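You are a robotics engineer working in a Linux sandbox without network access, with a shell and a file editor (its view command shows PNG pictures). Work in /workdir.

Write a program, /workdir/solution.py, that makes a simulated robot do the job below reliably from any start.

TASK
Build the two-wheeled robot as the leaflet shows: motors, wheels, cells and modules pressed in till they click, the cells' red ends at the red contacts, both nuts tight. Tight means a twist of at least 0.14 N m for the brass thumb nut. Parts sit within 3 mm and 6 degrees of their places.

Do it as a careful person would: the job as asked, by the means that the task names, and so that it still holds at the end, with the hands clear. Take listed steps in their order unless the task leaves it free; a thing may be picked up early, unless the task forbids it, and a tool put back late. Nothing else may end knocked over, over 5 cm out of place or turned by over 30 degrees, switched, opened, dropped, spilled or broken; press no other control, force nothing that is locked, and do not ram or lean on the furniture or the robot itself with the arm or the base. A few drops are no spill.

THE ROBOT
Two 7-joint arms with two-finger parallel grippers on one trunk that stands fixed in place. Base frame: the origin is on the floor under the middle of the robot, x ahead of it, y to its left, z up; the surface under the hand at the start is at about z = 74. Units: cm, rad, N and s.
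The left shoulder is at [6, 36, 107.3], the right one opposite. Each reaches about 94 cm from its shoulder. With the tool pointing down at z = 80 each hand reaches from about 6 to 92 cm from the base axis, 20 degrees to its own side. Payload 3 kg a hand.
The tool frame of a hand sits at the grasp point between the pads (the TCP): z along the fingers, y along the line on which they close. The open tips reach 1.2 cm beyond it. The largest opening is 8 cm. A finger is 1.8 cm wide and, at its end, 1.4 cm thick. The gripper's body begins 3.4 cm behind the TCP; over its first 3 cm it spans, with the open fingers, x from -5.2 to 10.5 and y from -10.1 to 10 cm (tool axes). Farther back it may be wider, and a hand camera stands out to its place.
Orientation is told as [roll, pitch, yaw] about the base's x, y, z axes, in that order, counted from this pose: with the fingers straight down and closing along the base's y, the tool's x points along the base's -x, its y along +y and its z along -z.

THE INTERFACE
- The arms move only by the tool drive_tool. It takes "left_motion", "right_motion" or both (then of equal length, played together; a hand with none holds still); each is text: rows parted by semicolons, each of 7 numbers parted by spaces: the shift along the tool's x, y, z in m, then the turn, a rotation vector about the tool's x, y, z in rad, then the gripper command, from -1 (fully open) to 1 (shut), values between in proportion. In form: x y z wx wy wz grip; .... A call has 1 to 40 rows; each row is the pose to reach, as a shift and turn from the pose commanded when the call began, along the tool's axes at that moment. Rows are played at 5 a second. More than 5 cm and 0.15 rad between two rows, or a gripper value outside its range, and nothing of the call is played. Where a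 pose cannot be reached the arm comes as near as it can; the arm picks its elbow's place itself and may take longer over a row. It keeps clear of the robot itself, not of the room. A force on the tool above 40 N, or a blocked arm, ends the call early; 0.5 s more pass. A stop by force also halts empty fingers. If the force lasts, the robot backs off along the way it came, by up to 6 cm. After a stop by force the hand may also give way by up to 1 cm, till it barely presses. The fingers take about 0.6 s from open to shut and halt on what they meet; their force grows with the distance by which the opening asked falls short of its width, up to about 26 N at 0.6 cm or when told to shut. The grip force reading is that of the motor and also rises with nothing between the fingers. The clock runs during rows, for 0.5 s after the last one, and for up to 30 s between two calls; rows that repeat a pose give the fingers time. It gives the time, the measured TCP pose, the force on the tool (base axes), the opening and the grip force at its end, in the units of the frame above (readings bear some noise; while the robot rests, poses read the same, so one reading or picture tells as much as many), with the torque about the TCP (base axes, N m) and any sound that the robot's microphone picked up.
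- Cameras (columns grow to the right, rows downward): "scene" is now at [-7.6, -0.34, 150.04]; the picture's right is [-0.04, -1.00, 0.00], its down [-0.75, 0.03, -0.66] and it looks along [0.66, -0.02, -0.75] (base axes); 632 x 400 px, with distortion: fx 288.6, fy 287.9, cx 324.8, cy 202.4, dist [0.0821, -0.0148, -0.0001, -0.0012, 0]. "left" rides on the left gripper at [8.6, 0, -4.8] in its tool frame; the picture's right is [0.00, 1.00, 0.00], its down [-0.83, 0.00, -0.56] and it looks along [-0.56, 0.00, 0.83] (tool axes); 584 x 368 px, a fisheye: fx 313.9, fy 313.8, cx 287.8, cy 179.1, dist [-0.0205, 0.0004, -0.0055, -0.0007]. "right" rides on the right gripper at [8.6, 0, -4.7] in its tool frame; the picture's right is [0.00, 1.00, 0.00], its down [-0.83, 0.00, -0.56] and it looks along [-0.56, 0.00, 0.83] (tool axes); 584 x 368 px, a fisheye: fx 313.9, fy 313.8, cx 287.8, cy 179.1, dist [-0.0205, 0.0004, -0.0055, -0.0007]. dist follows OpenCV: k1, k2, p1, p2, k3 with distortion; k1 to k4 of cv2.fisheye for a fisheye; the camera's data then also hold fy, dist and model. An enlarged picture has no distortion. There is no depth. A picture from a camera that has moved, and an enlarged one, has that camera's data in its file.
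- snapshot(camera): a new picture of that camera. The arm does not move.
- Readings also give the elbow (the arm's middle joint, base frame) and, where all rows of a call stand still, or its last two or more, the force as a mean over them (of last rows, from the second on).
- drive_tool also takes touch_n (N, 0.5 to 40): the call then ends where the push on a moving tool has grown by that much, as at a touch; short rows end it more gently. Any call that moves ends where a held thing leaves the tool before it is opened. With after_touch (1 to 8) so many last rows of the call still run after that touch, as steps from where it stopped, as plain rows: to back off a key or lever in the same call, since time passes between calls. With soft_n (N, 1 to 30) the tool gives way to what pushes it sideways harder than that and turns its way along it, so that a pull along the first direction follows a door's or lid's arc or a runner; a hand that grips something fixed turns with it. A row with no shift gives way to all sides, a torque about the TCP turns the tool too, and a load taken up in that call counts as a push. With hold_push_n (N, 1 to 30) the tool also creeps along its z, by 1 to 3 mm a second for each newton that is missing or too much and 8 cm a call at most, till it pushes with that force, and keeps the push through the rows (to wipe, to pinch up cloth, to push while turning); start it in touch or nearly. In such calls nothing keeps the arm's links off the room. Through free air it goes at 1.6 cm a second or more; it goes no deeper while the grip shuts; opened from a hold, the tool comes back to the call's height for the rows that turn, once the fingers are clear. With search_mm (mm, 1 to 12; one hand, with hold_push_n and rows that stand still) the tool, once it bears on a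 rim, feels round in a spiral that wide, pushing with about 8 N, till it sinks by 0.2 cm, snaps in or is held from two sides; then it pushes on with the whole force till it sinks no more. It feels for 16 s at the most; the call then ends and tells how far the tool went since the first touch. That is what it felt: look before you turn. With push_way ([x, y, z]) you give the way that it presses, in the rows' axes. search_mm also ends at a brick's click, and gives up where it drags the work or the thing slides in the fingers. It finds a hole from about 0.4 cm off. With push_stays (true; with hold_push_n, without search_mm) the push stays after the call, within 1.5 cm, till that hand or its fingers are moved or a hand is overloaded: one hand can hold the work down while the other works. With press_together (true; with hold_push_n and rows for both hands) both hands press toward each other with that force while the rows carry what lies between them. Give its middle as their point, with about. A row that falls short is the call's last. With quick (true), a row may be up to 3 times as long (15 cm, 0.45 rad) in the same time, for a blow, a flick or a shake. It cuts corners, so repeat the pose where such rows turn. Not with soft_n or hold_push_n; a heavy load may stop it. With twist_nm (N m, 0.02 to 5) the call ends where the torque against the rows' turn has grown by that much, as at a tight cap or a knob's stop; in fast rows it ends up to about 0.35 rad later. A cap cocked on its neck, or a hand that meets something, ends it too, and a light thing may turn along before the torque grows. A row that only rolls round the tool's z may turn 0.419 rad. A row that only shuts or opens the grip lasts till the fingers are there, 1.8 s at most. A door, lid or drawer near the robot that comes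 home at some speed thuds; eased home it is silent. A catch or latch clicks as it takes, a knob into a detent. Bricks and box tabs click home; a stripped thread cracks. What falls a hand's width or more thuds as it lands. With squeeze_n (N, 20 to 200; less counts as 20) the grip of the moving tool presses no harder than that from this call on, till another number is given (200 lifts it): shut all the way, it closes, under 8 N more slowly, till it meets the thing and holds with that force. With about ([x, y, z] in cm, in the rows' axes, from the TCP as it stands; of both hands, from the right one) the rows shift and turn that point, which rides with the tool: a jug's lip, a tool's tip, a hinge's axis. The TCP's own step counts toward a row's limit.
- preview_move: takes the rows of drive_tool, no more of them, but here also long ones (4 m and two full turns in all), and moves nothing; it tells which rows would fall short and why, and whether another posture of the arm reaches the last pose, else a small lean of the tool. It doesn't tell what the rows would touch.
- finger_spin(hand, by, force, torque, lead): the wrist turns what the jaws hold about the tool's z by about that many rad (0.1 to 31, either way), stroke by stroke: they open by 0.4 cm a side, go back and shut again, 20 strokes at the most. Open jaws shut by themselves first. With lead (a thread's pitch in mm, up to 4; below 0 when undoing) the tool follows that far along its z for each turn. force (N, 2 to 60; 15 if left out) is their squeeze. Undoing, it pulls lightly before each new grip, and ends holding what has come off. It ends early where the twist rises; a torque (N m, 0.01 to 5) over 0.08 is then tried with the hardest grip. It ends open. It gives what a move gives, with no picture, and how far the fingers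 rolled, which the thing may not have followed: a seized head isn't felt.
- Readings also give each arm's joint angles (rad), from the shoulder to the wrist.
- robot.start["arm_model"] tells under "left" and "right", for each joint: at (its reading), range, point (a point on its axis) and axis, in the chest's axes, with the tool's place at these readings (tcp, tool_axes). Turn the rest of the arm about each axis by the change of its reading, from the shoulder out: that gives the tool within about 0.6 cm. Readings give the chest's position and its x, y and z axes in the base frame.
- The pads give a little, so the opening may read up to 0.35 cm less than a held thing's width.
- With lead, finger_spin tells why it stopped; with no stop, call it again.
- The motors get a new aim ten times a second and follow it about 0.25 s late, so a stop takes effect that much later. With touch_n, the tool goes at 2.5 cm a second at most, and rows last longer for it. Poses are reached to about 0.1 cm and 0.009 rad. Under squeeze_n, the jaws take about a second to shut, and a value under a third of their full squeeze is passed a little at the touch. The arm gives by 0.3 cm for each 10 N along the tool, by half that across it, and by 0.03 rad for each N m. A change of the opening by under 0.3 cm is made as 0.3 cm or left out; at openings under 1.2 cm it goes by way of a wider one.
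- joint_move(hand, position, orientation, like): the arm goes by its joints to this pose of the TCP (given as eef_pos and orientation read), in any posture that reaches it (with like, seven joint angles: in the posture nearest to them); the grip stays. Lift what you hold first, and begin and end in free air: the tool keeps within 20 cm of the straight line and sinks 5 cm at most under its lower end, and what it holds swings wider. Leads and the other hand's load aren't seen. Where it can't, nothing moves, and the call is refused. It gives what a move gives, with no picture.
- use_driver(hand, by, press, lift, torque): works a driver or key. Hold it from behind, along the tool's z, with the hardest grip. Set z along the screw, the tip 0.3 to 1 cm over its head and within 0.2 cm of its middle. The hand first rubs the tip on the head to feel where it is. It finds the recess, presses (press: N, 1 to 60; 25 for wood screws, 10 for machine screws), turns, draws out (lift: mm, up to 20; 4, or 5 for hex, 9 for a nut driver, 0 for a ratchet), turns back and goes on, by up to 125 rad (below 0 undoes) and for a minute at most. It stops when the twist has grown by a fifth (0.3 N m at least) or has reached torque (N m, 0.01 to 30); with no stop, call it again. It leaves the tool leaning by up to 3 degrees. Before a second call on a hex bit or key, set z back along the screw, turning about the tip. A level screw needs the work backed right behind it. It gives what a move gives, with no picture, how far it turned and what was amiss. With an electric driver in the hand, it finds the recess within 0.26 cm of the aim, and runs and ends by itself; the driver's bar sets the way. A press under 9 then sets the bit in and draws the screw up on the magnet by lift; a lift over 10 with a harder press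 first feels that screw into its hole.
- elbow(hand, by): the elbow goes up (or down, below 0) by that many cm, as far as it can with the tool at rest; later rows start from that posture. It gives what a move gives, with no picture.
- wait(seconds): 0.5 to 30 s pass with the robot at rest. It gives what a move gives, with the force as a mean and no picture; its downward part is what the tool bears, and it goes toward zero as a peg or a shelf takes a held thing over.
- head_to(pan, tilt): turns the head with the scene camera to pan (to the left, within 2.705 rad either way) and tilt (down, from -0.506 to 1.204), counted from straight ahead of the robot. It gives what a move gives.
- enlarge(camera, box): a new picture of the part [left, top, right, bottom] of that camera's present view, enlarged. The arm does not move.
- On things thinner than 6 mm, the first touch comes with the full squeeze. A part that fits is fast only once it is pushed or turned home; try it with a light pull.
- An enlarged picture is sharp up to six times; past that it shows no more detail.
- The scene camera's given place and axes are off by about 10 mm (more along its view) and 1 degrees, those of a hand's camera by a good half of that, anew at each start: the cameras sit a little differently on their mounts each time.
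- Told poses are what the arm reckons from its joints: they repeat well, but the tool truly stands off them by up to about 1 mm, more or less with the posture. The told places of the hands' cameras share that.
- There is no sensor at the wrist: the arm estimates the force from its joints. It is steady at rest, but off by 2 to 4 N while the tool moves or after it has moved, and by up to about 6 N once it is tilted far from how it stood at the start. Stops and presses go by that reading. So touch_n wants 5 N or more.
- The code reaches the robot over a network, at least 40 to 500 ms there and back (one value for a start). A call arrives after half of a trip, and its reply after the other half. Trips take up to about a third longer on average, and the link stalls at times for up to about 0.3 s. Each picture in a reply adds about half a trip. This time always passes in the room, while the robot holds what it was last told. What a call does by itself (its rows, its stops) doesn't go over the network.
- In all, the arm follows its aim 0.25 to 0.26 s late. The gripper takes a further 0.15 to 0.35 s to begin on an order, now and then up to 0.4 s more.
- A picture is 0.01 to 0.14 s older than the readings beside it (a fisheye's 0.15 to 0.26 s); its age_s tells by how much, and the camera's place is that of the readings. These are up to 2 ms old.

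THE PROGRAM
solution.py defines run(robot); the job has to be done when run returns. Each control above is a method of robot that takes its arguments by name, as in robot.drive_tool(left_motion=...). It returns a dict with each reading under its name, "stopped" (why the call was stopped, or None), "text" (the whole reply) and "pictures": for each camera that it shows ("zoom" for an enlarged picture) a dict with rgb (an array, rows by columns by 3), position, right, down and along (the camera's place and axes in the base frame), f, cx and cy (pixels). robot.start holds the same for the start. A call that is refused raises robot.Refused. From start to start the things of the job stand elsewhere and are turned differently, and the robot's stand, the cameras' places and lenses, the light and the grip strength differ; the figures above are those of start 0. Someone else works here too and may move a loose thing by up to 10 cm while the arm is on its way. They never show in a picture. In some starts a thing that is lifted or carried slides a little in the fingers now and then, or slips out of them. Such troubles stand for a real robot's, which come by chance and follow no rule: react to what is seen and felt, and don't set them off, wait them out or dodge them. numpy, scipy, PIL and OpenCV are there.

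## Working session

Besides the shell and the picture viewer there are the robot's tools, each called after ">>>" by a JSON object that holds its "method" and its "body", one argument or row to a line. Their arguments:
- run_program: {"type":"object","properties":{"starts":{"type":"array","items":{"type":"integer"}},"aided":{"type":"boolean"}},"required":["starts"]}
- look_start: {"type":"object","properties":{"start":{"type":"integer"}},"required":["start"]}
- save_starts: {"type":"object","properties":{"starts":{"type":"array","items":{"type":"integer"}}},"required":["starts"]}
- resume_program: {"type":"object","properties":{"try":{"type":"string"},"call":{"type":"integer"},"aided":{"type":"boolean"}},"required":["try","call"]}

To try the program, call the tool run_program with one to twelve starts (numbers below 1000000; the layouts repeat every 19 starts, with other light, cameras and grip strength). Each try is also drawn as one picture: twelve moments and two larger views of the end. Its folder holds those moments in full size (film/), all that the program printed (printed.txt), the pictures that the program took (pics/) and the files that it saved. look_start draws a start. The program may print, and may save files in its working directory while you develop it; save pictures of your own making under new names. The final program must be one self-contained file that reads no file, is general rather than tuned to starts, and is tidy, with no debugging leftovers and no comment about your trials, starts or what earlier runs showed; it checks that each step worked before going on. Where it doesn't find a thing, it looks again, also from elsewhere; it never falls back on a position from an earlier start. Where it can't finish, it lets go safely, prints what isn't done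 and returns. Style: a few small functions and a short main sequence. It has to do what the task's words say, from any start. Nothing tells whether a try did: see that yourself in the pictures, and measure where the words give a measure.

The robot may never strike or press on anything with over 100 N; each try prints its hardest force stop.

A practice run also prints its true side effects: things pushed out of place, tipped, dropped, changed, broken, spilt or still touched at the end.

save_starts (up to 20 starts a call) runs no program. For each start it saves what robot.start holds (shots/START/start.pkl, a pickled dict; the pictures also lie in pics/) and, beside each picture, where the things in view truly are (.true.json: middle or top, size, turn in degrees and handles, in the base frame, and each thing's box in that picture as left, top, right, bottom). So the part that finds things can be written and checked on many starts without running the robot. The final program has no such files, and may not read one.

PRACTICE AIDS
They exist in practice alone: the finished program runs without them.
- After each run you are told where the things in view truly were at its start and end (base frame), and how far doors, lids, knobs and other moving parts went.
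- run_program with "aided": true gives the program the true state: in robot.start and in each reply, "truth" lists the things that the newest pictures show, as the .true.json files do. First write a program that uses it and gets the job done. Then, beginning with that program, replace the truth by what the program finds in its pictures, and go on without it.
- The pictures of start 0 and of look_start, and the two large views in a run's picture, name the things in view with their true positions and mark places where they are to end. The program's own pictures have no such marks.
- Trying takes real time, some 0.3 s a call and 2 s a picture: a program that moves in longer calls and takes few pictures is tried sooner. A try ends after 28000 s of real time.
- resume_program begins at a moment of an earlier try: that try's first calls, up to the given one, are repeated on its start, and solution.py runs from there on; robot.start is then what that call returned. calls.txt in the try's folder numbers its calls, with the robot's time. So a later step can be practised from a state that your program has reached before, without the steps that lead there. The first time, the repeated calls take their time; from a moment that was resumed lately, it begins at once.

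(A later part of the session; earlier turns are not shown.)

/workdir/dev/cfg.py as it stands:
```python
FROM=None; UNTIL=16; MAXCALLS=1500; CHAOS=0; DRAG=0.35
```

```bash
cd /workdir; cat src/c_arm.py src/d_bench.py; cat dev/sh.sh; cat dev/d1.py
```

```text
# ---------------------------------------------------------------- arms

DOWN = np.diag([-1.0, 1.0, -1.0])
UP = np.array([0.0, 0.0, 1.0])


class Trouble(Exception):
    """A step did not go as meant."""


class Halt(Exception):
    """The job cannot be finished."""


def hand_pose(at, yaw=0.0, pitch=0.0, roll=0.0):
    return pose(at, Rot.from_euler("xyz", (roll, pitch, yaw)).as_matrix() @ DOWN)


def shifted(T, shift):
    return pose(T[:3, 3] + shift, T[:3, :3])


def camera_pose(picture):
    u, _, v = np.linalg.svd(np.c_[picture["right"], picture["down"], picture["along"]])
    return pose(picture["position"], u @ v)


def angles_of(T):
    """The yaw, pitch and roll of a hand pose."""
    return Rot.from_matrix(T[:3, :3] @ DOWN).as_euler("xyz")[::-1]


def sweeps(A, B, stride):
    """Evenly spaced hand poses from A to B: turning the short way round and, if that is a real turn, the long way."""
    start, way = angles_of(A), B[:3, 3] - A[:3, 3]
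    short = (angles_of(B) - start + np.pi) % (2 * np.pi) - np.pi
    for turn in (short, short - (np.copysign(2 * np.pi, short[0]), 0, 0))[:1 + (abs(short[0]) > 0.4)]:
        count = int(np.ceil(max(0.1, np.linalg.norm(way) / stride, np.hypot(abs(turn[0]) + abs(turn[2]), turn[1]) / 0.14)))
        yield [hand_pose(A[:3, 3] + share * way, *(start + share * turn)) for share in np.arange(1, count + 1) / count]


class Chain:
    """An arm's kinematics, to foresee what it can reach."""

    def __init__(self, start, side):
        model, chest = start["arm_model"][side], pose(start["chest position"], np.transpose(start["chest axes"]))
        self.rest, (self.low, self.high) = np.array(model["at"]), np.transpose(model["range"])
        self.points, self.axes = carry(chest, model["point"]), unit(np.array(model["axis"]) @ chest[:3, :3].T)
        self.tool = chest @ pose(model["tcp"], np.transpose(model["tool_axes"]))

    def forward(self, angles):
        T, points, axes = np.eye(4), [], []
        for point, axis, R in zip(self.points, self.axes, Rot.from_rotvec(self.axes * (angles - self.rest)[:, None]).as_matrix()):
            points.append(carry(T, point))
            axes.append(T[:3, :3] @ axis)
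            T = T @ pose(point - R @ point, R)
        return T @ self.tool, np.array(points), np.array(axes)

    def solve(self, goal, angles, margin=0.04):
        """Joint angles near the given ones that reach the goal, or None."""
        low, high = self.low + margin, self.high - margin
        for _ in range(40):
            T, points, axes = self.forward(angles)
            miss = offset(T, goal) / (30, 30, 30, 1, 1, 1)
            if np.linalg.norm(miss) < 1e-3:
                return angles
            J = np.r_[np.cross(axes, T[:3, 3] - points).T / 30, axes.T]
            for _ in range(2):
                step = J.T @ np.linalg.solve(J @ J.T + 1e-3 * np.eye(6), miss)
                J[:, ((angles <= low) & (step < 0)) | ((angles >= high) & (step > 0))] = 0
            angles = np.clip(angles + step * min(1, 0.4 / (np.abs(step).max() + 1e-9)), low, high)
        return None

    def follow(self, path, angles):
        for T in path[2:-1:3] + path[-1:]:
            angles = self.solve(T, angles)
            if angles is None:
                break
        return angles

    def strain(self, angles):
        """How near to their limits the joints are: zero if well clear, infinite for no posture at all."""
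        return np.inf if angles is None else 4 * np.maximum(0.55 - np.minimum(angles - self.low, self.high - angles), 0).sum()


class Arm:
    """One arm with its gripper and camera. Its poses are in the chassis's frame, as this arm reckons it."""

    def __init__(self, robot, side):
        self.robot, self.side, self.reply = robot, side, robot.start
        self.sign = 1 if side == "left" else -1
        self.chain = Chain(robot.start, side)
        self.frame, self.mount, self.white, self.opening = np.eye(4), np.eye(4), np.full(3, 170.0), 8.0
        self.clicked, self.load, self.hold = False, None, None
        self.lens, self.home = robot.start["pictures"][side], self.read("joint angles")
        self.camera = inv(self.pose) @ camera_pose(self.lens)

    def read(self, name):
        return np.array(self.reply[f"{self.side}_{name}"], float)

    @property
    def pose(self):
        return inv(self.frame) @ hand_pose(self.read("eef_pos"), *self.read("orientation")[::-1])

    @property
    def width(self):
        return float(self.read("grip_width"))

    def outward(self, T):
        """The direction from the shoulder to a pose."""
        return unit(T[:3, 3] - carry(inv(self.frame), self.chain.points[0]))

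    def strain(self, goal):
        """The strain on the joints at a pose."""
        goal = self.frame @ goal
        guess = min((np.r_[self.home[:6], roll] for roll in np.linspace(self.chain.low[6], self.chain.high[6], 10)[1:-1]),
                    key=lambda angles: np.linalg.norm(offset(self.chain.forward(angles)[0], goal)[3:]))
        return self.chain.strain(self.chain.solve(goal, guess, 0.15))

    def roll_left(self):
        """How much farther the wrist can roll about the tool's z."""
        roll = self.read("joint angles")[6]
        return roll - self.chain.low[6] if self.side == "left" else self.chain.high[6] - roll

    def route(self, stops):
        """For each stop, the poses by which the joints can get there from the one before; None if they cannot."""
        legs, angles = [[self.pose]], self.read("joint angles")
        for stop in stops:
            ways = [(leg, self.chain.follow([self.frame @ T for T in leg], angles)) for leg in sweeps(legs[-1][-1], stop, 2.5 if self.load else 4.5)]
            leg, angles = min(ways, key=lambda way: self.chain.strain(way[1]) + 0.04 * len(way[0]))
            if angles is None:
                return None
            legs.append(leg)
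        return legs[1:]

    def drive(self, path, **options):
        """Play poses as rows, counted from where the tool reads. False if a call was stopped."""
        while path:
            here = inv(self.pose)
            count = min(len(path), 40 if all(np.linalg.norm(turn_of(here @ T)) < 2.8 for T in path[:40]) else 18)
            rows = [(*(here @ T)[:3, 3] / 100, *turn_of(here @ T), 1 - self.opening / 4) for T in path[:count]]
            text = ";".join(" ".join(f"{value:.6f}" for value in row) for row in rows)
            self.reply = self.robot.drive_tool(**{f"{self.side}_motion": text}, **options)
            self.clicked |= any(sound in str(self.reply.get("heard")) for sound in ("snap", "click"))
            if self.load and "left the tool" in str(self.reply["stopped"]):
                self.lose_load()
                raise Trouble("it slipped out of the fingers")
            if self.reply["stopped"] or (path[count:] and not self.near(path[count - 1])):
                return False
            path = path[count:]
        return True

    def lose_load(self):
        self.load.pose = self.pose @ inv(self.hold)
        self.load = None

    def near(self, goal, within=0.4):
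        miss = offset(self.pose, goal)
        return np.linalg.norm(miss[:3]) < within and np.linalg.norm(miss[3:]) < within / 15

    def move(self, goal, stride=2.0, rest=0, **options):
        """Go straight to a nearby pose."""
        path = next(sweeps(self.pose, goal, stride))
        return self.drive(path + path[-1:] * rest, **options)

    def settle(self, goal, within=0.04):
        for _ in range(4):
            if self.near(goal, within) or not self.move(goal):
                break

    def grip(self, opening, **options):
        """Open or shut the fingers to a width; returns the width they reach."""
        self.opening = float(np.clip(opening, 0, 8))
        self.drive([self.pose] * 2, **options)
        return self.width

    def look(self, point, radius):
        """An enlarged view of a ball of this radius around a point."""
        c = carry(inv(self.pose @ self.camera @ self.mount), point)
        centre = self.lens["f"] * np.arctan2(np.hypot(*c[:2]), c[2]) * unit(c[:2]) + (self.lens["cx"], self.lens["cy"])
        half, size = max(42.0, self.lens["f"] * np.arctan(radius / np.linalg.norm(c))), np.array(self.lens["rgb"].shape[1::-1])
        centre = np.clip(centre, 20, size - 20)
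        box = np.r_[np.maximum(centre - half, 0), np.minimum(centre + half, size)]
        picture = self.robot.enlarge(camera=self.side, box=[int(v) for v in box])["pictures"]["zoom"]
        return View(picture, inv(self.frame) @ camera_pose(picture) @ self.mount, self.white)
# ---------------------------------------------------------------- the bench

class Part:
    def __init__(self, kind, T):
        self.kind, self.shape, self.pose = kind, SHAPES[kind], T
        self.placed = False

    @property
    def middle(self):
        return carry(self.pose, self.shape.middle)


class Bench:
    """The arms and all that is known of the parts."""

    def __init__(self, robot):
        self.robot, self.arms = robot, [Arm(robot, "left"), Arm(robot, "right")]
        self.parts, self.working, self.leaflet = [], None, pose((17, 0, 0))
        self.failures, self.dead_ends = Counter(), 0

    def things(self, but=None):
        return [(CHASSIS, HERE), (FIXTURES, HERE)] + [(part.shape, part.pose) for part in self.parts if part is not but]

    def scenery(self):
        return [(NEIGHBOURS, HERE), (EASEL, self.leaflet)]

    def relief(self, but=None):
        return Relief(self.things(but) + self.scenery())

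    def begin_step(self):
        self.failures, self.dead_ends = Counter(), 0
        for arm in self.arms:
            arm.clicked = False

    @property
    def clicked(self):
        return any(arm.clicked for arm in self.arms)

    def loose(self, kind):
        return [part for part in self.parts if part.kind == kind and not part.placed]

    def missing(self):
        return Counter(kind for kind, _ in STEPS) - Counter(part.kind for part in self.parts)

    def vacant(self, point):
        return all(np.linalg.norm(point - part.middle) > 1.5 for part in self.parts)

    def add(self, sighting):
        if sighting and sighting.kind in self.missing():
            self.parts.append(Part(sighting.kind, sighting.pose))
# sh.sh RUN START from to [regex]: compact log between calls
awk -v a=$3 -v b=$4 '{n=substr($1,2)+0; if(n>=a&&n<=b) print}' /workdir/runs/0$1_start$2/log.txt | grep -E "${5:-DROP|FALLEN|plan |PRINT|sight|SLID}" | sed -e 's/  */ /g; s/-0\. /0 /g; s/yellow motor/YM/; s/blue motor/BM/; s/ [0-9]*s\]/]/; s/gap 0.6 //; s/ work.*//; s/\[ /[/g' | cut -c1-${6:-140}
import sys,pickle,re,time,traceback,builtins
np.set_printoptions(precision=2,suppress=True,linewidth=200)
exec(open('/workdir/dev/cfg.py').read())
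LOGF=open('log.txt','w'); LOOKS=[]; R=[None]; B=[None]
def NOTE(*a): builtins.print(f'[{R[0].n} {R[0].time:.0f}s]',*a,file=LOGF,flush=True)
def print(*a): NOTE('PRINT',*a); builtins.print(f'[{R[0].n} {R[0].time:.0f}s]',*a)
TNAME={'yellow motor':'yellow','blue motor':'blue','wheel':'wheel','cell':'cell','spacer':'spacer','deck':'deck','nut':'nut','screen':'screen','driver':'driver m','buzzer':'buzzer','sensor':'sensor','controller':'controller'}
def TRUTH(kind,at):
    th=R[0].last.get('truth'); th=(th.get('things') if isinstance(th,dict) else th) or []
    c=[(carry(inv((B[0].working or B[0].arms[0]).frame),t['centre']),t) for t in th if TNAME[kind] in t['name']]
    if not c: return 'no truth'
    m,t=min(c,key=lambda c:np.linalg.norm(c[0]-at)); return f"truth {m} tilt {t.get('tilt')} yaw {t.get('yaw')}"
def LOG(f,whole):
    if f is None: return
    if whole<0:
        m=carry(f.pose,SHAPES[f.kind].middle); NOTE('   FALLEN',f.kind,m,'up',f.pose[2,:3],f'yaw {np.degrees(yaw_of(f.pose)):.0f} seen {f.seen:.2f} q {f.score/SHAPES[f.kind].radius**2:.2f}',TRUTH(f.kind,m)); return
    if f.seen>0.3: NOTE('   cand',f.kind,carry(f.pose,SHAPES[f.kind].middle),f'up {f.pose[2,2]:.2f} seen {f.seen:.2f} q {f.score/SHAPES[f.kind].radius**2:.2f} whole {whole:.2f}')
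def ALTERNATIVES(found):
    if len(found)>1 and sys._getframe(2).f_code.co_name in('sight','laid_out'): NOTE('   alt',found[0].kind,[(round(np.degrees(yaw_of(f.pose))),round(float(f.score),1),round(float(f.seen),2)) for f in found])
def FOUND(b,f): pass
def lean(T): return round(np.degrees(np.arccos(-T[2,2].clip(-1,1))))
def PLANNED(b,p): NOTE('plan',p.part.kind,p.part.middle,p.part.pose[2,:3],f'gc {p.grasp.cost:.1f}',p.arm.side,f'cost {p.cost:.1f}','direct' if p.direct else 'relay','w',p.grasp.width,'gap',p.gap,'leans',lean(p.pick),lean(p.put@p.grasp.pose))
class Proxy:
    def __init__(s,robot,n):
        s._r=robot; s.start=robot.start; s.Refused=robot.Refused; s.n=n; s.time=robot.start['time']; s.last=robot.start
    def __getattr__(s,name):
        if name.startswith('_'): raise AttributeError(name)
        f=getattr(s._r,name)
        def call(**kw):
            if s.n>MAXCALLS: raise SystemExit('too many calls')
            s.n+=1; r=f(**kw); s.time=r.get('time',s.time); s.last=r
            if name not in('enlarge','snapshot','head_to'):
                extra=[l for l in r['text'].split('\n') if l and not l.startswith(('left_','right_','time','chest','head','left joints','right joints','stopped','stops so far'))]
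                opts={k:v for k,v in kw.items() if not k.endswith('_motion') and k not in('push_way','like')}
                if extra or r['stopped'] or (opts and opts.get('touch_n')!=10):
                    side=kw.get('hand') or ('left' if 'left_motion' in kw else 'right')
                    NOTE(f'     {name.replace("drive_tool","")} {opts} pos',r[side+'_eef_pos'],'F',r[side+'_wrist_force'],'w',r[side+'_grip_width'],'|',re.sub(r'stopped in row (\d+) .*as much as was asked.*',r'touch\1',r['stopped'] or '')[:300],'|',' / '.join(extra)[:400])
            return r
        return call
_look=Arm.look
def look(self,point,radius):
    v=_look(self,point,radius); th=R[0].last.get('truth'); th=th.get('things') if isinstance(th,dict) else th
    LOOKS.append(dict(call=R[0].n,by=sys._getframe(1).f_code.co_name,side=self.side,T=v.T,f=v.f,c=v.centre,white=self.white.copy(),hand=self.pose,width=self.width,frame=self.frame,truth=th,leaflet=B[0].leaflet,point=np.array(point),parts=[(p.kind,p.pose,p.placed) for p in B[0].parts],load=self.load and (self.load.kind,self.hold)))
    return v
Arm.look=look
_fit=fit; NAMES={id(v):k for k,v in SHAPES.items()}; NAMES[id(CHASSIS)]='chassis'; FITS=[]
def fit(shape,guess,views,slack,reach=0.4,others=(),axes=np.eye(3),count=900):
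    r=_fit(shape,guess,views,slack,reach,others,axes,count); n=NAMES.get(id(shape),'x'); T,seen=r[:2]
    FITS.append(dict(name=n,T=T,guess=guess,seen=seen,call=R[0].n))
    return r
_measure=measure
def measure(bench,arm,part,expected,*o):
    found,shift=_measure(bench,arm,part,expected,*o); d=offset(expected,found.pose)*[1,1,1,57,57,57]
    NOTE('     meas',part.kind,d,f'seen {found.seen:.2f} sup {found.support:.0f} work',offset(HERE,shift)[[0,1,2,5]]*[1,1,1,57],'SLID' if np.linalg.norm(d[:3])>0.3 or np.linalg.norm(d[3:])>3 else ''); return found,shift
_sight=sight
def sight(bench,arm,part):
    was=part.pose
    try: _sight(bench,arm,part)
    finally: NOTE('  sight',part.kind,offset(was,part.pose)*[1,1,1,57,57,57],round(max([f['seen'] for f in FITS if f['call']==R[0].n]+[0]),2))
KEYS=('frame','mount','white','opening','home','camera','lens'); MODEL=[None]
_do_step=do_step
def do_step(bench,kind,goal):
    k=sum(p.placed for p in bench.parts)
    pickle.dump(dict(arms=[{n:getattr(a,n) for n in KEYS} for a in bench.arms],parts=[(p.kind,p.pose,p.placed) for p in bench.parts],working=bench.working and bench.working.side,leaflet=bench.leaflet,model=MODEL[0],call=R[0].n),open(f'st_{k}.pkl','wb'))
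    NOTE(f'STEP {k} {kind} at call {R[0].n}')
    if k>=UNTIL: raise Halt('until')
    DROPS[0]=CHAOS and RNG.random()<CHAOS
    if DRAGGING and kind not in('wheel','deck') and RNG.random()<0.6:
        try:
            p=drag_plan(bench,bench.loose(kind)[0])
            if p:
                NOTE('DRAG',kind,p.part.middle,p.part.pose[2,:3],'by',p.put[:3,3]-p.part.pose[:3,3],p.arm.side,np.degrees(angles_of(p.pick))); attempt(bench,p,goal)
        except Trouble as t: print('DRAG trouble',t)
    try: _do_step(bench,kind,goal)
    except Halt as h:
        if not CHAOS or kind in('spacer','deck','yellow motor','blue motor'): raise
        print('SKIPPED',kind,h); release(bench)
        for p in bench.loose(kind)[:1]: bench.parts.remove(p)
        p=Part(kind,goal); p.placed=True; bench.parts.append(p)
DROPS=[False]; RNG=np.random.default_rng(); DRAGGING=RNG.random()<DRAG; _bring=bring
def bring(bench,arm,place,short):
    if DROPS[0]:
        DROPS[0]=False; u=RNG.random(); A,G=arm.pose,shifted(place@arm.hold,short); f=RNG.uniform(0.2,0.8) if u<0.7 else RNG.uniform(0.85,1)
        path=next(sweeps(A,G,2.5)); T=at_height(path[int(f*(len(path)-1))],max(G[2,3],7.5)+0.5)
        if u<0.35: T=T@pose(turn=(0,RNG.uniform(-0.6,0.6),0))
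        travel(bench,arm,T); NOTE('DROP',arm.load.kind,f'u {u:.2f} f {f:.2f}',T[:3,3])
        arm.lose_load(); arm.opening=min(8,arm.width+1.5)
        arm.move(shifted(T,unit((G[:3,3]-A[:3,3])*(1,1,0))*(5 if u<0.7 else 0.5)),1.7)
        raise Trouble('dropped on purpose')
    _bring(bench,arm,place,short)
_Bench=Bench
def Bench(robot):
    if FROM is None: MODEL[0]=robot.start['arm_model']; B[0]=_Bench(robot); return B[0]
    S=STATE; robot.start=dict(robot.start); MODEL[0]=robot.start['arm_model']=S['model']; robot.start['pictures']={s:a['lens'] for s,a in zip(('left','right'),S['arms'])}
    b=B[0]=_Bench(robot); b.leaflet=S['leaflet']
    for a,d in zip(b.arms,S['arms']):
        a.__dict__.update(d)
        if a.side==S['working']: b.working=a
    for kind,T,pl in S['parts']: b.parts.append(Part(kind,T)); b.parts[-1].placed=pl
    return b
if FROM is not None:
    STATE=pickle.load(open(f'/workdir/runs/{FROM[0]}/st_{FROM[1]}.pkl','rb')); survey=lambda b:None
    _do=do_step; SKIP=[FROM[1]]
    def do_step(bench,kind,goal):
        if SKIP[0]: SKIP[0]-=1; return
        _do(bench,kind,goal)
_run=run
def run(robot):
    R[0]=Proxy(robot,STATE['call'] if FROM else 0)
    try: _run(R[0])
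    except SystemExit: print('too many calls')
    except Exception: NOTE(traceback.format_exc()); raise
    finally: pickle.dump(dict(looks=LOOKS,fits=FITS),open('looks.pkl','wb'))
```

```bash
cd /workdir; sed -i 's/DRAG=0.35/DRAG=0/' dev/cfg.py; ls runs | tail -24; grep -n "work" runs/030_start120/log.txt | awk -F: '{print}' | sed -n 1,400p | tail -45 | cut -c1-260
```

```text
028_start76
028_start87
029_start104
029_start105
029_start106
029_start107
029_start108
029_start109
029_start110
029_start111
029_start112
029_start113
029_start62
029_start65
030_start107
030_start114
030_start115
030_start116
030_start117
030_start118
030_start119
030_start120
030_start121
030_start122
91:[232 489s]      meas spacer [ 0.01  0.02 -0.01 -0.05  0.05  0.  ] seen 0.49 sup 236 work [ 0.01 -0.01  0.01  0.07] 
93:[240 505s]      meas spacer [ 0.06  0.04 -0.01  0.08 -0.08  0.01] seen 0.54 sup 243 work [ 0.01 -0.02  0.04  0.01] 
98:[250 527s]      meas spacer [ 0.15  0.03 -0.06 -0.07  0.04 -0.  ] seen 0.51 sup 278 work [-0.02 -0.01  0.03  0.07] 
99:[256 535s]      meas spacer [ 0.01  0.03  0.   -0.04  0.02 -0.  ] seen 0.49 sup 227 work [ 0.   -0.    0.02  0.08] 
101:[264 550s]      meas spacer [ 0.    0.02 -0.02 -0.05 -0.12 -0.  ] seen 0.52 sup 245 work [0.01 0.   0.01 0.07] 
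106:[276 578s]      meas deck [-0.02  0.11 -0.01 -0.05  0.02  0.1 ] seen 0.58 sup 1544 work [-0.05 -0.02  0.   -0.02] 
107:[278 583s]      meas deck [ 0.    0.02 -0.02 -0.04 -0.01  0.1 ] seen 0.61 sup 1594 work [-0.05  0.01 -0.02 -0.02] 
109:[286 597s]      meas deck [-0.06 -0.   -0.01  0.01  0.02  0.04] seen 0.55 sup 1469 work [-0.04  0.   -0.01 -0.06] 
114:[297 625s]      meas nut [ 0.02  0.06  0.02  0.05  0.01 -0.01] seen 0.61 sup 271 work [-0.08  0.    0.03  0.1 ] 
115:[303 634s]      meas nut [ 0.01 -0.02 -0.02  0.06  0.01 -0.01] seen 0.69 sup 284 work [-0.1   0.01  0.03  0.07] 
125:[332 833s]      meas nut [ 0.08 -0.09 -0.    0.02  0.01  0.02] seen 0.51 sup 264 work [ 0.09 -0.12 -0.01 -0.06] 
130:[340 850s]      meas nut [ 0.02  0.02  0.02 -0.02  0.04 -0.  ] seen 0.77 sup 318 work [ 0.01 -0.08  0.04 -0.08] 
131:[346 859s]      meas nut [ 0.01  0.   -0.   -0.01  0.04  0.  ] seen 0.68 sup 282 work [ 0.05 -0.07  0.02 -0.04] 
141:[378 1075s]      meas nut [ 0.09  0.02 -0.02  0.    0.02  0.02] seen 0.60 sup 293 work [ 0.07  0.02  0.01 -0.03] 
146:[388 1102s]      meas screen [-0.08 -0.02 -0.01  0.01  0.02 -0.01] seen 0.57 sup 651 work [ 0.04 -0.02  0.01 -0.02] 
147:[394 1112s]      meas screen [-0.01 -0.02  0.02  0.01  0.01  0.01] seen 0.59 sup 579 work [ 0.03 -0.04  0.02 -0.08] 
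154:[412 1154s]      meas driver [-0.11  0.07 -0.03 -0.05 -0.05  0.04] seen 0.62 sup 620 work [-0.   -0.06  0.03 -0.09] 
155:[418 1163s]      meas driver [ 0.02  0.05  0.02 -0.03 -0.03  0.05] seen 0.57 sup 502 work [ 0.04 -0.01  0.01 -0.01] 
162:[434 1204s]      meas buzzer [-0.11  0.03  0.03  0.01 -0.06 -0.  ] seen 0.64 sup 252 work [-0.04 -0.09  0.03  0.  ] 
163:[438 1210s]      meas buzzer [ 0.01 -0.03 -0.02  0.01 -0.    0.  ] seen 0.64 sup 182 work [-0.03 -0.09  0.    0.02] 
174:[471 1321s]      meas sensor [ 0.58  0.08  0.06  0.37  0.45 -1.39] seen 0.69 sup 569 work [0. 0. 0. 0.] SLID
179:[492 1381s]      meas sensor [-0.07 -0.   -0.11 -2.04 -0.25 -0.1 ] seen 0.66 sup 843 work [0. 0. 0. 0.] 
183:[506 1412s]      meas sensor [-0.06  0.09  0.02 -0.09  0.01 -0.12] seen 0.63 sup 735 work [ 0.27 -0.61  0.11 -3.88] 
184:[512 1422s]      meas sensor [-0.04  0.01 -0.06 -0.04  0.02 -0.06] seen 0.57 sup 537 work [ 0.27 -0.6   0.07 -3.86] 
185:[517 1430s]      meas sensor [ 0.03 -0.07 -0.02  0.01  0.01 -0.01] seen 0.62 sup 544 work [ 0.03 -0.45 -0.09 -2.93] 
186:[522 1438s]      meas sensor [-0.04  0.05  0.07 -0.01 -0.   -0.02] seen 0.59 sup 546 work [ 0.35 -0.68  0.12 -3.98] 
187:[527 1446s]      meas sensor [ 0.02 -0.03 -0.05 -0.03  0.01 -0.06] seen 0.62 sup 574 work [ 0.12 -0.61  0.14 -3.53] 
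189:[529 1455s]      meas sensor [-0.12 -0.03  0.03 -0.01 -0.   -0.04] seen 0.74 sup 859 work [0. 0. 0. 0.] 
194:[549 1516s]      meas sensor [-0.08  0.09  0.07  0.05 -0.03  0.1 ] seen 0.46 sup 360 work [ 0.14 -0.3   0.02 -1.56] 
195:[555 1525s]      meas sensor [ 0.05  0.03  0.02 -0.01 -0.03  0.12] seen 0.39 sup 316 work [ 0.11 -0.36  0.07 -1.35] 
196:[560 1532s]      meas sensor [-0.03 -0.36  0.18 -2.11 -0.57 -0.44] seen 0.46 sup 381 work [ 0.11 -0.11 -0.09 -0.61] SLID
197:[562 1537s]      meas sensor [ 0.02 -0.    0.02 -0.   -0.01  0.11] seen 0.44 sup 360 work [ 0.14 -0.35  0.1  -1.37] 
198:[567 1546s]      meas sensor [-0.01 -0.01 -0.   -0.   -0.01 -0.03] seen 0.44 sup 364 work [ 0.11 -0.33  0.07 -1.2 ] 
207:[585 1587s]      meas controller [-0.09  0.13 -0.02  0.02 -0.06 -0.03] seen 0.55 sup 1064 work [ 0.17 -0.43  0.07 -2.14] 
208:[591 1597s]      meas controller [-0.02 -0.02  0.01  0.06 -0.02 -0.06] seen 0.54 sup 911 work [ 0.06 -0.41  0.1  -2.14] 
209:[596 1606s]      meas controller [ 0.01 -0.01  0.04  0.02 -0.01 -0.01] seen 0.52 sup 902 work [ 0.17 -0.37  0.05 -1.74] 
214:[606 1634s]      meas controller [-0.01  0.06 -0.03  0.   -0.01  0.03] seen 0.68 sup 1330 work [0. 0. 0. 0.] 
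219:[630 1698s]      meas controller [-0.09 -0.01 -0.   -0.01 -0.05  0.01] seen 0.58 sup 1127 work [ 0.23 -0.33 -0.1  -0.43] 
220:[636 1707s]      meas controller [ 0.    0.03  0.04 -0.01 -0.01  0.02] seen 0.50 sup 879 work [ 0.18 -0.26 -0.06 -0.08] 
221:[641 1716s]      meas controller [-0.01  0.01  0.01 -0.01  0.    0.02] seen 0.53 sup 932 work [ 0.16 -0.32  0.   -1.59] 
222:[646 1725s]      meas controller [ 0.   -0.02  0.   -0.01  0.01  0.04] seen 0.53 sup 941 work [ 0.2  -0.27 -0.01 -0.75] 
227:[656 1752s]      meas controller [ 0.06  0.08  0.02 -0.04  0.05  0.01] seen 0.68 sup 1354 work [0. 0. 0. 0.] 
233:[678 1819s]      meas controller [0.08 0.02 0.04 0.03 0.06 0.06] seen 0.55 sup 736 work [ 0.01 -0.17  0.27 -0.3 ] 
234:[684 1829s]      meas controller [ 0.05 -0.01  0.   -0.02  0.03 -0.04] seen 0.58 sup 882 work [ 0.01 -0.17  0.29 -0.29] 
235:[689 1838s]      meas controller [-0.01 -0.01  0.01  0.03 -0.01  0.02] seen 0.56 sup 835 work [ 0.01 -0.19  0.28  0.09] 
```

```bash
cd /workdir; sed -n 160,236p runs/030_start120/log.txt | sed -e 's/  */ /g' | cut -c1-210
```

```text
[426 1181s] plan buzzer [12.28 -9.84 -2.13] [-0. -0. 1.] gc 0.0 right cost 6.4 direct w 1.8 gap 0.3 leans 10 10
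[428 1189s] sight buzzer [ 0.04 -0.04 -0.02 0.06 -0.01 0.89] 0.77
[434 1204s] meas buzzer [-0.11 0.03 0.03 0.01 -0.06 -0. ] seen 0.64 sup 252 work [-0.04 -0.09 0.03 0. ] 
[438 1210s] meas buzzer [ 0.01 -0.03 -0.02 0.01 -0. 0. ] seen 0.64 sup 182 work [-0.03 -0.09 0. 0.02] 
[443 1220s] {'touch_n': 8} pos [61.08, 5.9, 82.05] F [0.6, 1.8, 8.7] w 1.66 | | 
[443 1220s] short 0.09170561663323795
[444 1223s] {'touch_n': 22} pos [61.02, 5.73, 81.39] F [5.2, 4.4, 26.0] w 1.66 | | heard: snap
[446 1227s] STEP 14 sensor at call 446
[446 1227s] plan sensor [12.77 -4.48 -2.33] [ 1. 0. -0.] gc 0.6 left cost 34.6 relay w 4.5 gap 1.1 leans 10 10
[450 1247s] sight sensor [0. 0. 0. 0. 0. 0.] 0.07
[450 1247s] PRINT sensor: it is not where it was
[461 1275s] FALLEN sensor [15.05 2.03 -2.32] up [ 1. 0.01 -0.01] yaw -30 seen 0.64 q 3.75 truth [14.89 1.93 -2.4 ] tilt 90 yaw 29.0
[461 1275s] plan sensor [15.05 2.03 -2.32] [ 1. 0.01 -0.01] gc 2.2 left cost 39.2 relay w 2.9 gap 1.1 leans 20 20
[464 1304s] sight sensor [-0.04 -0.05 -0.04 0.09 -0.04 0.32] 0.72
[471 1321s] meas sensor [ 0.58 0.08 0.06 0.37 0.45 -1.39] seen 0.69 sup 569 work [0. 0. 0. 0.] SLID
[473 1326s] {'touch_n': 6} pos [46.23, 0.1, 76.02] F [0.6, -0.7, 4.4] w 2.81 | | 
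[484 1353s] FALLEN sensor [-20.06 -8.93 -2.33] up [ 1. -0.01 0.01] yaw -44 seen 0.76 q 4.08 truth [-19.91 -9.07 -2.26] tilt 90 yaw -179.0
[484 1353s] plan sensor [-20.06 -8.93 -2.33] [ 1. -0.01 0.01] gc 0.6 right cost 12.9 relay w 4.5 gap 0.6 leans 30 60
[486 1368s] sight sensor [-0. -0.04 -0.01 -0.18 -0.08 -0.42] 0.71
[492 1381s] meas sensor [-0.07 -0. -0.11 -2.04 -0.25 -0.1 ] seen 0.66 sup 843 work [0. 0. 0. 0.] 
[494 1387s] {'touch_n': 6} pos [46.43, -1.25, 76.91] F [0.9, -0.5, 0.9] w 4.4 | | 
[496 1390s] plan sensor [-20. -9. -1.58] [0. 0. 1.] gc 0.6 right cost 0.4 direct w 4.5 gap 0.6 leans 0 0
[499 1397s] sight sensor [-0. 0.02 -0.05 0.02 0.01 0.22] 0.75
[506 1412s] meas sensor [-0.06 0.09 0.02 -0.09 0.01 -0.12] seen 0.63 sup 735 work [ 0.27 -0.61 0.11 -3.88] 
[512 1422s] meas sensor [-0.04 0.01 -0.06 -0.04 0.02 -0.06] seen 0.57 sup 537 work [ 0.27 -0.6 0.07 -3.86] 
[517 1430s] meas sensor [ 0.03 -0.07 -0.02 0.01 0.01 -0.01] seen 0.62 sup 544 work [ 0.03 -0.45 -0.09 -2.93] 
[522 1438s] meas sensor [-0.04 0.05 0.07 -0.01 -0. -0.02] seen 0.59 sup 546 work [ 0.35 -0.68 0.12 -3.98] 
[527 1446s] meas sensor [ 0.02 -0.03 -0.05 -0.03 0.01 -0.06] seen 0.62 sup 574 work [ 0.12 -0.61 0.14 -3.53] 
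[527 1446s] PRINT sensor: it could not be lined up
[529 1455s] meas sensor [-0.12 -0.03 0.03 -0.01 -0. -0.04] seen 0.74 sup 859 work [0. 0. 0. 0.] 
[531 1460s] {'touch_n': 6} pos [46.36, -0.41, 77.3] F [-0.6, 2.0, 0.3] w 4.4 | | 
[541 1481s] FALLEN sensor [-20.01 -9.01 -1.67] up [0. 0. 1.] yaw -90 seen 0.66 q 1.54 truth [-19.91 -9.07 -1.66] tilt 0 yaw 180.0
[541 1481s] plan sensor [-20.01 -9.01 -1.67] [0. 0. 1.] gc 1.2 right cost 1.9 direct w 1.2 gap 0.6 leans 0 0
[543 1502s] sight sensor [ 0.02 -0.02 -0.01 -0.04 0.08 0.17] 0.58
[549 1516s] meas sensor [-0.08 0.09 0.07 0.05 -0.03 0.1 ] seen 0.46 sup 360 work [ 0.14 -0.3 0.02 -1.56] 
[555 1525s] meas sensor [ 0.05 0.03 0.02 -0.01 -0.03 0.12] seen 0.39 sup 316 work [ 0.11 -0.36 0.07 -1.35] 
[560 1532s] meas sensor [-0.03 -0.36 0.18 -2.11 -0.57 -0.44] seen 0.46 sup 381 work [ 0.11 -0.11 -0.09 -0.61] SLID
[562 1537s] meas sensor [ 0.02 -0. 0.02 -0. -0.01 0.11] seen 0.44 sup 360 work [ 0.14 -0.35 0.1 -1.37] 
[567 1546s] meas sensor [-0.01 -0.01 -0. -0. -0.01 -0.03] seen 0.44 sup 364 work [ 0.11 -0.33 0.07 -1.2 ] 
[572 1556s] {'touch_n': 8} pos [59.25, 9.11, 83.79] F [-0.8, 1.9, 1.1] w 1.18 | touch5 | 
[573 1561s] {'hold_push_n': 10, 'search_mm': 3} pos [59.17, 8.8, 83.3] F [2.1, 2.1, 1.5] w 1.18 | stopped in row 10 (right hand): it sank and bears again, or is held from two sides; the commanded pose is now th
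[574 1562s] {'touch_n': 6} pos [59.18, 8.8, 83.3] F [1.0, 1.2, 1.5] w 1.18 | touch3 | 
[574 1562s] short 0.31520417110936183
[575 1566s] {'touch_n': 22} pos [59.13, 8.85, 83.1] F [1.2, 3.4, 0.3] w 1.18 | touch13 | heard: snap
[577 1569s] STEP 15 controller at call 577
[577 1569s] plan controller [-16.93 -24.03 -2.4 ] [-0. 0. 1.] gc 0.0 right cost 1.1 direct w 5.6 gap 0.6 leans 0 0
[579 1574s] sight controller [-0.05 -0.04 -0.02 0.02 -0.02 -0. ] 0.77
[585 1587s] meas controller [-0.09 0.13 -0.02 0.02 -0.06 -0.03] seen 0.55 sup 1064 work [ 0.17 -0.43 0.07 -2.14] 
[591 1597s] meas controller [-0.02 -0.02 0.01 0.06 -0.02 -0.06] seen 0.54 sup 911 work [ 0.06 -0.41 0.1 -2.14] 
[596 1606s] meas controller [ 0.01 -0.01 0.04 0.02 -0.01 -0.01] seen 0.52 sup 902 work [ 0.17 -0.37 0.05 -1.74] 
[601 1616s] {'touch_n': 8} pos [64.79, 8.65, 82.46] F [1.5, 1.7, 1.2] w 5.51 | touch5 | 
[602 1626s] {'hold_push_n': 10, 'search_mm': 3} pos [64.82, 8.59, 82.04] F [1.3, 1.9, 3.3] w 5.51 | stopped in row 10 (right hand): it sank and bears again, or is held from two sides; the commanded pose is now 
[603 1627s] {'touch_n': 6} pos [64.86, 8.58, 82.04] F [0.3, 1.9, 3.3] w 5.51 | touch3 | 
[604 1629s] PRINT controller: it does not go in
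[606 1634s] meas controller [-0.01 0.06 -0.03 0. -0.01 0.03] seen 0.68 sup 1330 work [0. 0. 0. 0.] 
[608 1639s] {'touch_n': 6} pos [46.38, 0.07, 75.48] F [0.5, 0.3, 1.5] w 5.51 | | 
[618 1660s] FALLEN controller [-20. -8.92 -2.44] up [-0. 0. 1.] yaw 50 seen 0.70 q 2.68 truth [-19.91 -8.97 -2.46] tilt 0 yaw -40.0
[618 1660s] plan controller [-20. -8.92 -2.44] [-0. 0. 1.] gc 0.2 right cost 2.8 direct w 5.6 gap 0.6 leans 0 0
[620 1680s] sight controller [-0. -0.04 0.01 0.04 -0.05 0.05] 0.76
[630 1698s] meas controller [-0.09 -0.01 -0. -0.01 -0.05 0.01] seen 0.58 sup 1127 work [ 0.23 -0.33 -0.1 -0.43] 
[636 1707s] meas controller [ 0. 0.03 0.04 -0.01 -0.01 0.02] seen 0.50 sup 879 work [ 0.18 -0.26 -0.06 -0.08] 
[641 1716s] meas controller [-0.01 0.01 0.01 -0.01 0. 0.02] seen 0.53 sup 932 work [ 0.16 -0.32 0. -1.59] 
[646 1725s] meas controller [ 0. -0.02 0. -0.01 0.01 0.04] seen 0.53 sup 941 work [ 0.2 -0.27 -0.01 -0.75] 
[651 1735s] {'touch_n': 8} pos [64.73, 8.85, 82.76] F [0.5, 1.2, -0.6] w 5.48 | touch5 | 
[652 1744s] {'hold_push_n': 10, 'search_mm': 3} pos [65.12, 8.89, 82.16] F [0.4, 1.6, 2.4] w 5.48 | stopped in row 10 (right hand): it sank and bears again, or is held from two sides; the commanded pose is now 
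[653 1746s] {'touch_n': 6} pos [65.13, 8.92, 82.18] F [1.5, 3.6, 3.0] w 5.48 | touch3 | 
[654 1747s] PRINT controller: it does not go in
[656 1752s] meas controller [ 0.06 0.08 0.02 -0.04 0.05 0.01] seen 0.68 sup 1354 work [0. 0. 0. 0.] 
[658 1757s] {'touch_n': 6} pos [46.35, 0.08, 75.63] F [1.2, 0.8, 3.1] w 5.48 | | 
[668 1777s] FALLEN controller [-20.04 -8.92 -2.47] up [0. 0. 1.] yaw 50 seen 0.69 q 2.67 truth [-19.91 -8.97 -2.46] tilt 0 yaw -40.0
[668 1777s] plan controller [-20.04 -8.92 -2.47] [0. 0. 1.] gc 0.2 left cost 3.1 direct w 5.6 gap 0.6 leans 0 0
[670 1799s] joint_move {'hand': 'right', 'position': [52, -48, 102], 'orientation': [0, 0, 0]} pos [51.98, -47.98, 102.05] F [-1.1, 0.7, 0.8] w 7.99 | | 
[672 1806s] sight controller [ 0.13 -0.12 0.02 -0.06 0.03 0.01] 0.68
[678 1819s] meas controller [0.08 0.02 0.04 0.03 0.06 0.06] seen 0.55 sup 736 work [ 0.01 -0.17 0.27 -0.3 ] 
[684 1829s] meas controller [ 0.05 -0.01 0. -0.02 0.03 -0.04] seen 0.58 sup 882 work [ 0.01 -0.17 0.29 -0.29] 
[689 1838s] meas controller [-0.01 -0.01 0.01 0.03 -0.01 0.02] seen 0.56 sup 835 work [ 0.01 -0.19 0.28 0.09] 
[694 1848s] {'touch_n': 8} pos [64.47, 8.97, 82.87] F [2.1, -2.8, 1.5] w 5.48 | touch7 | 
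```

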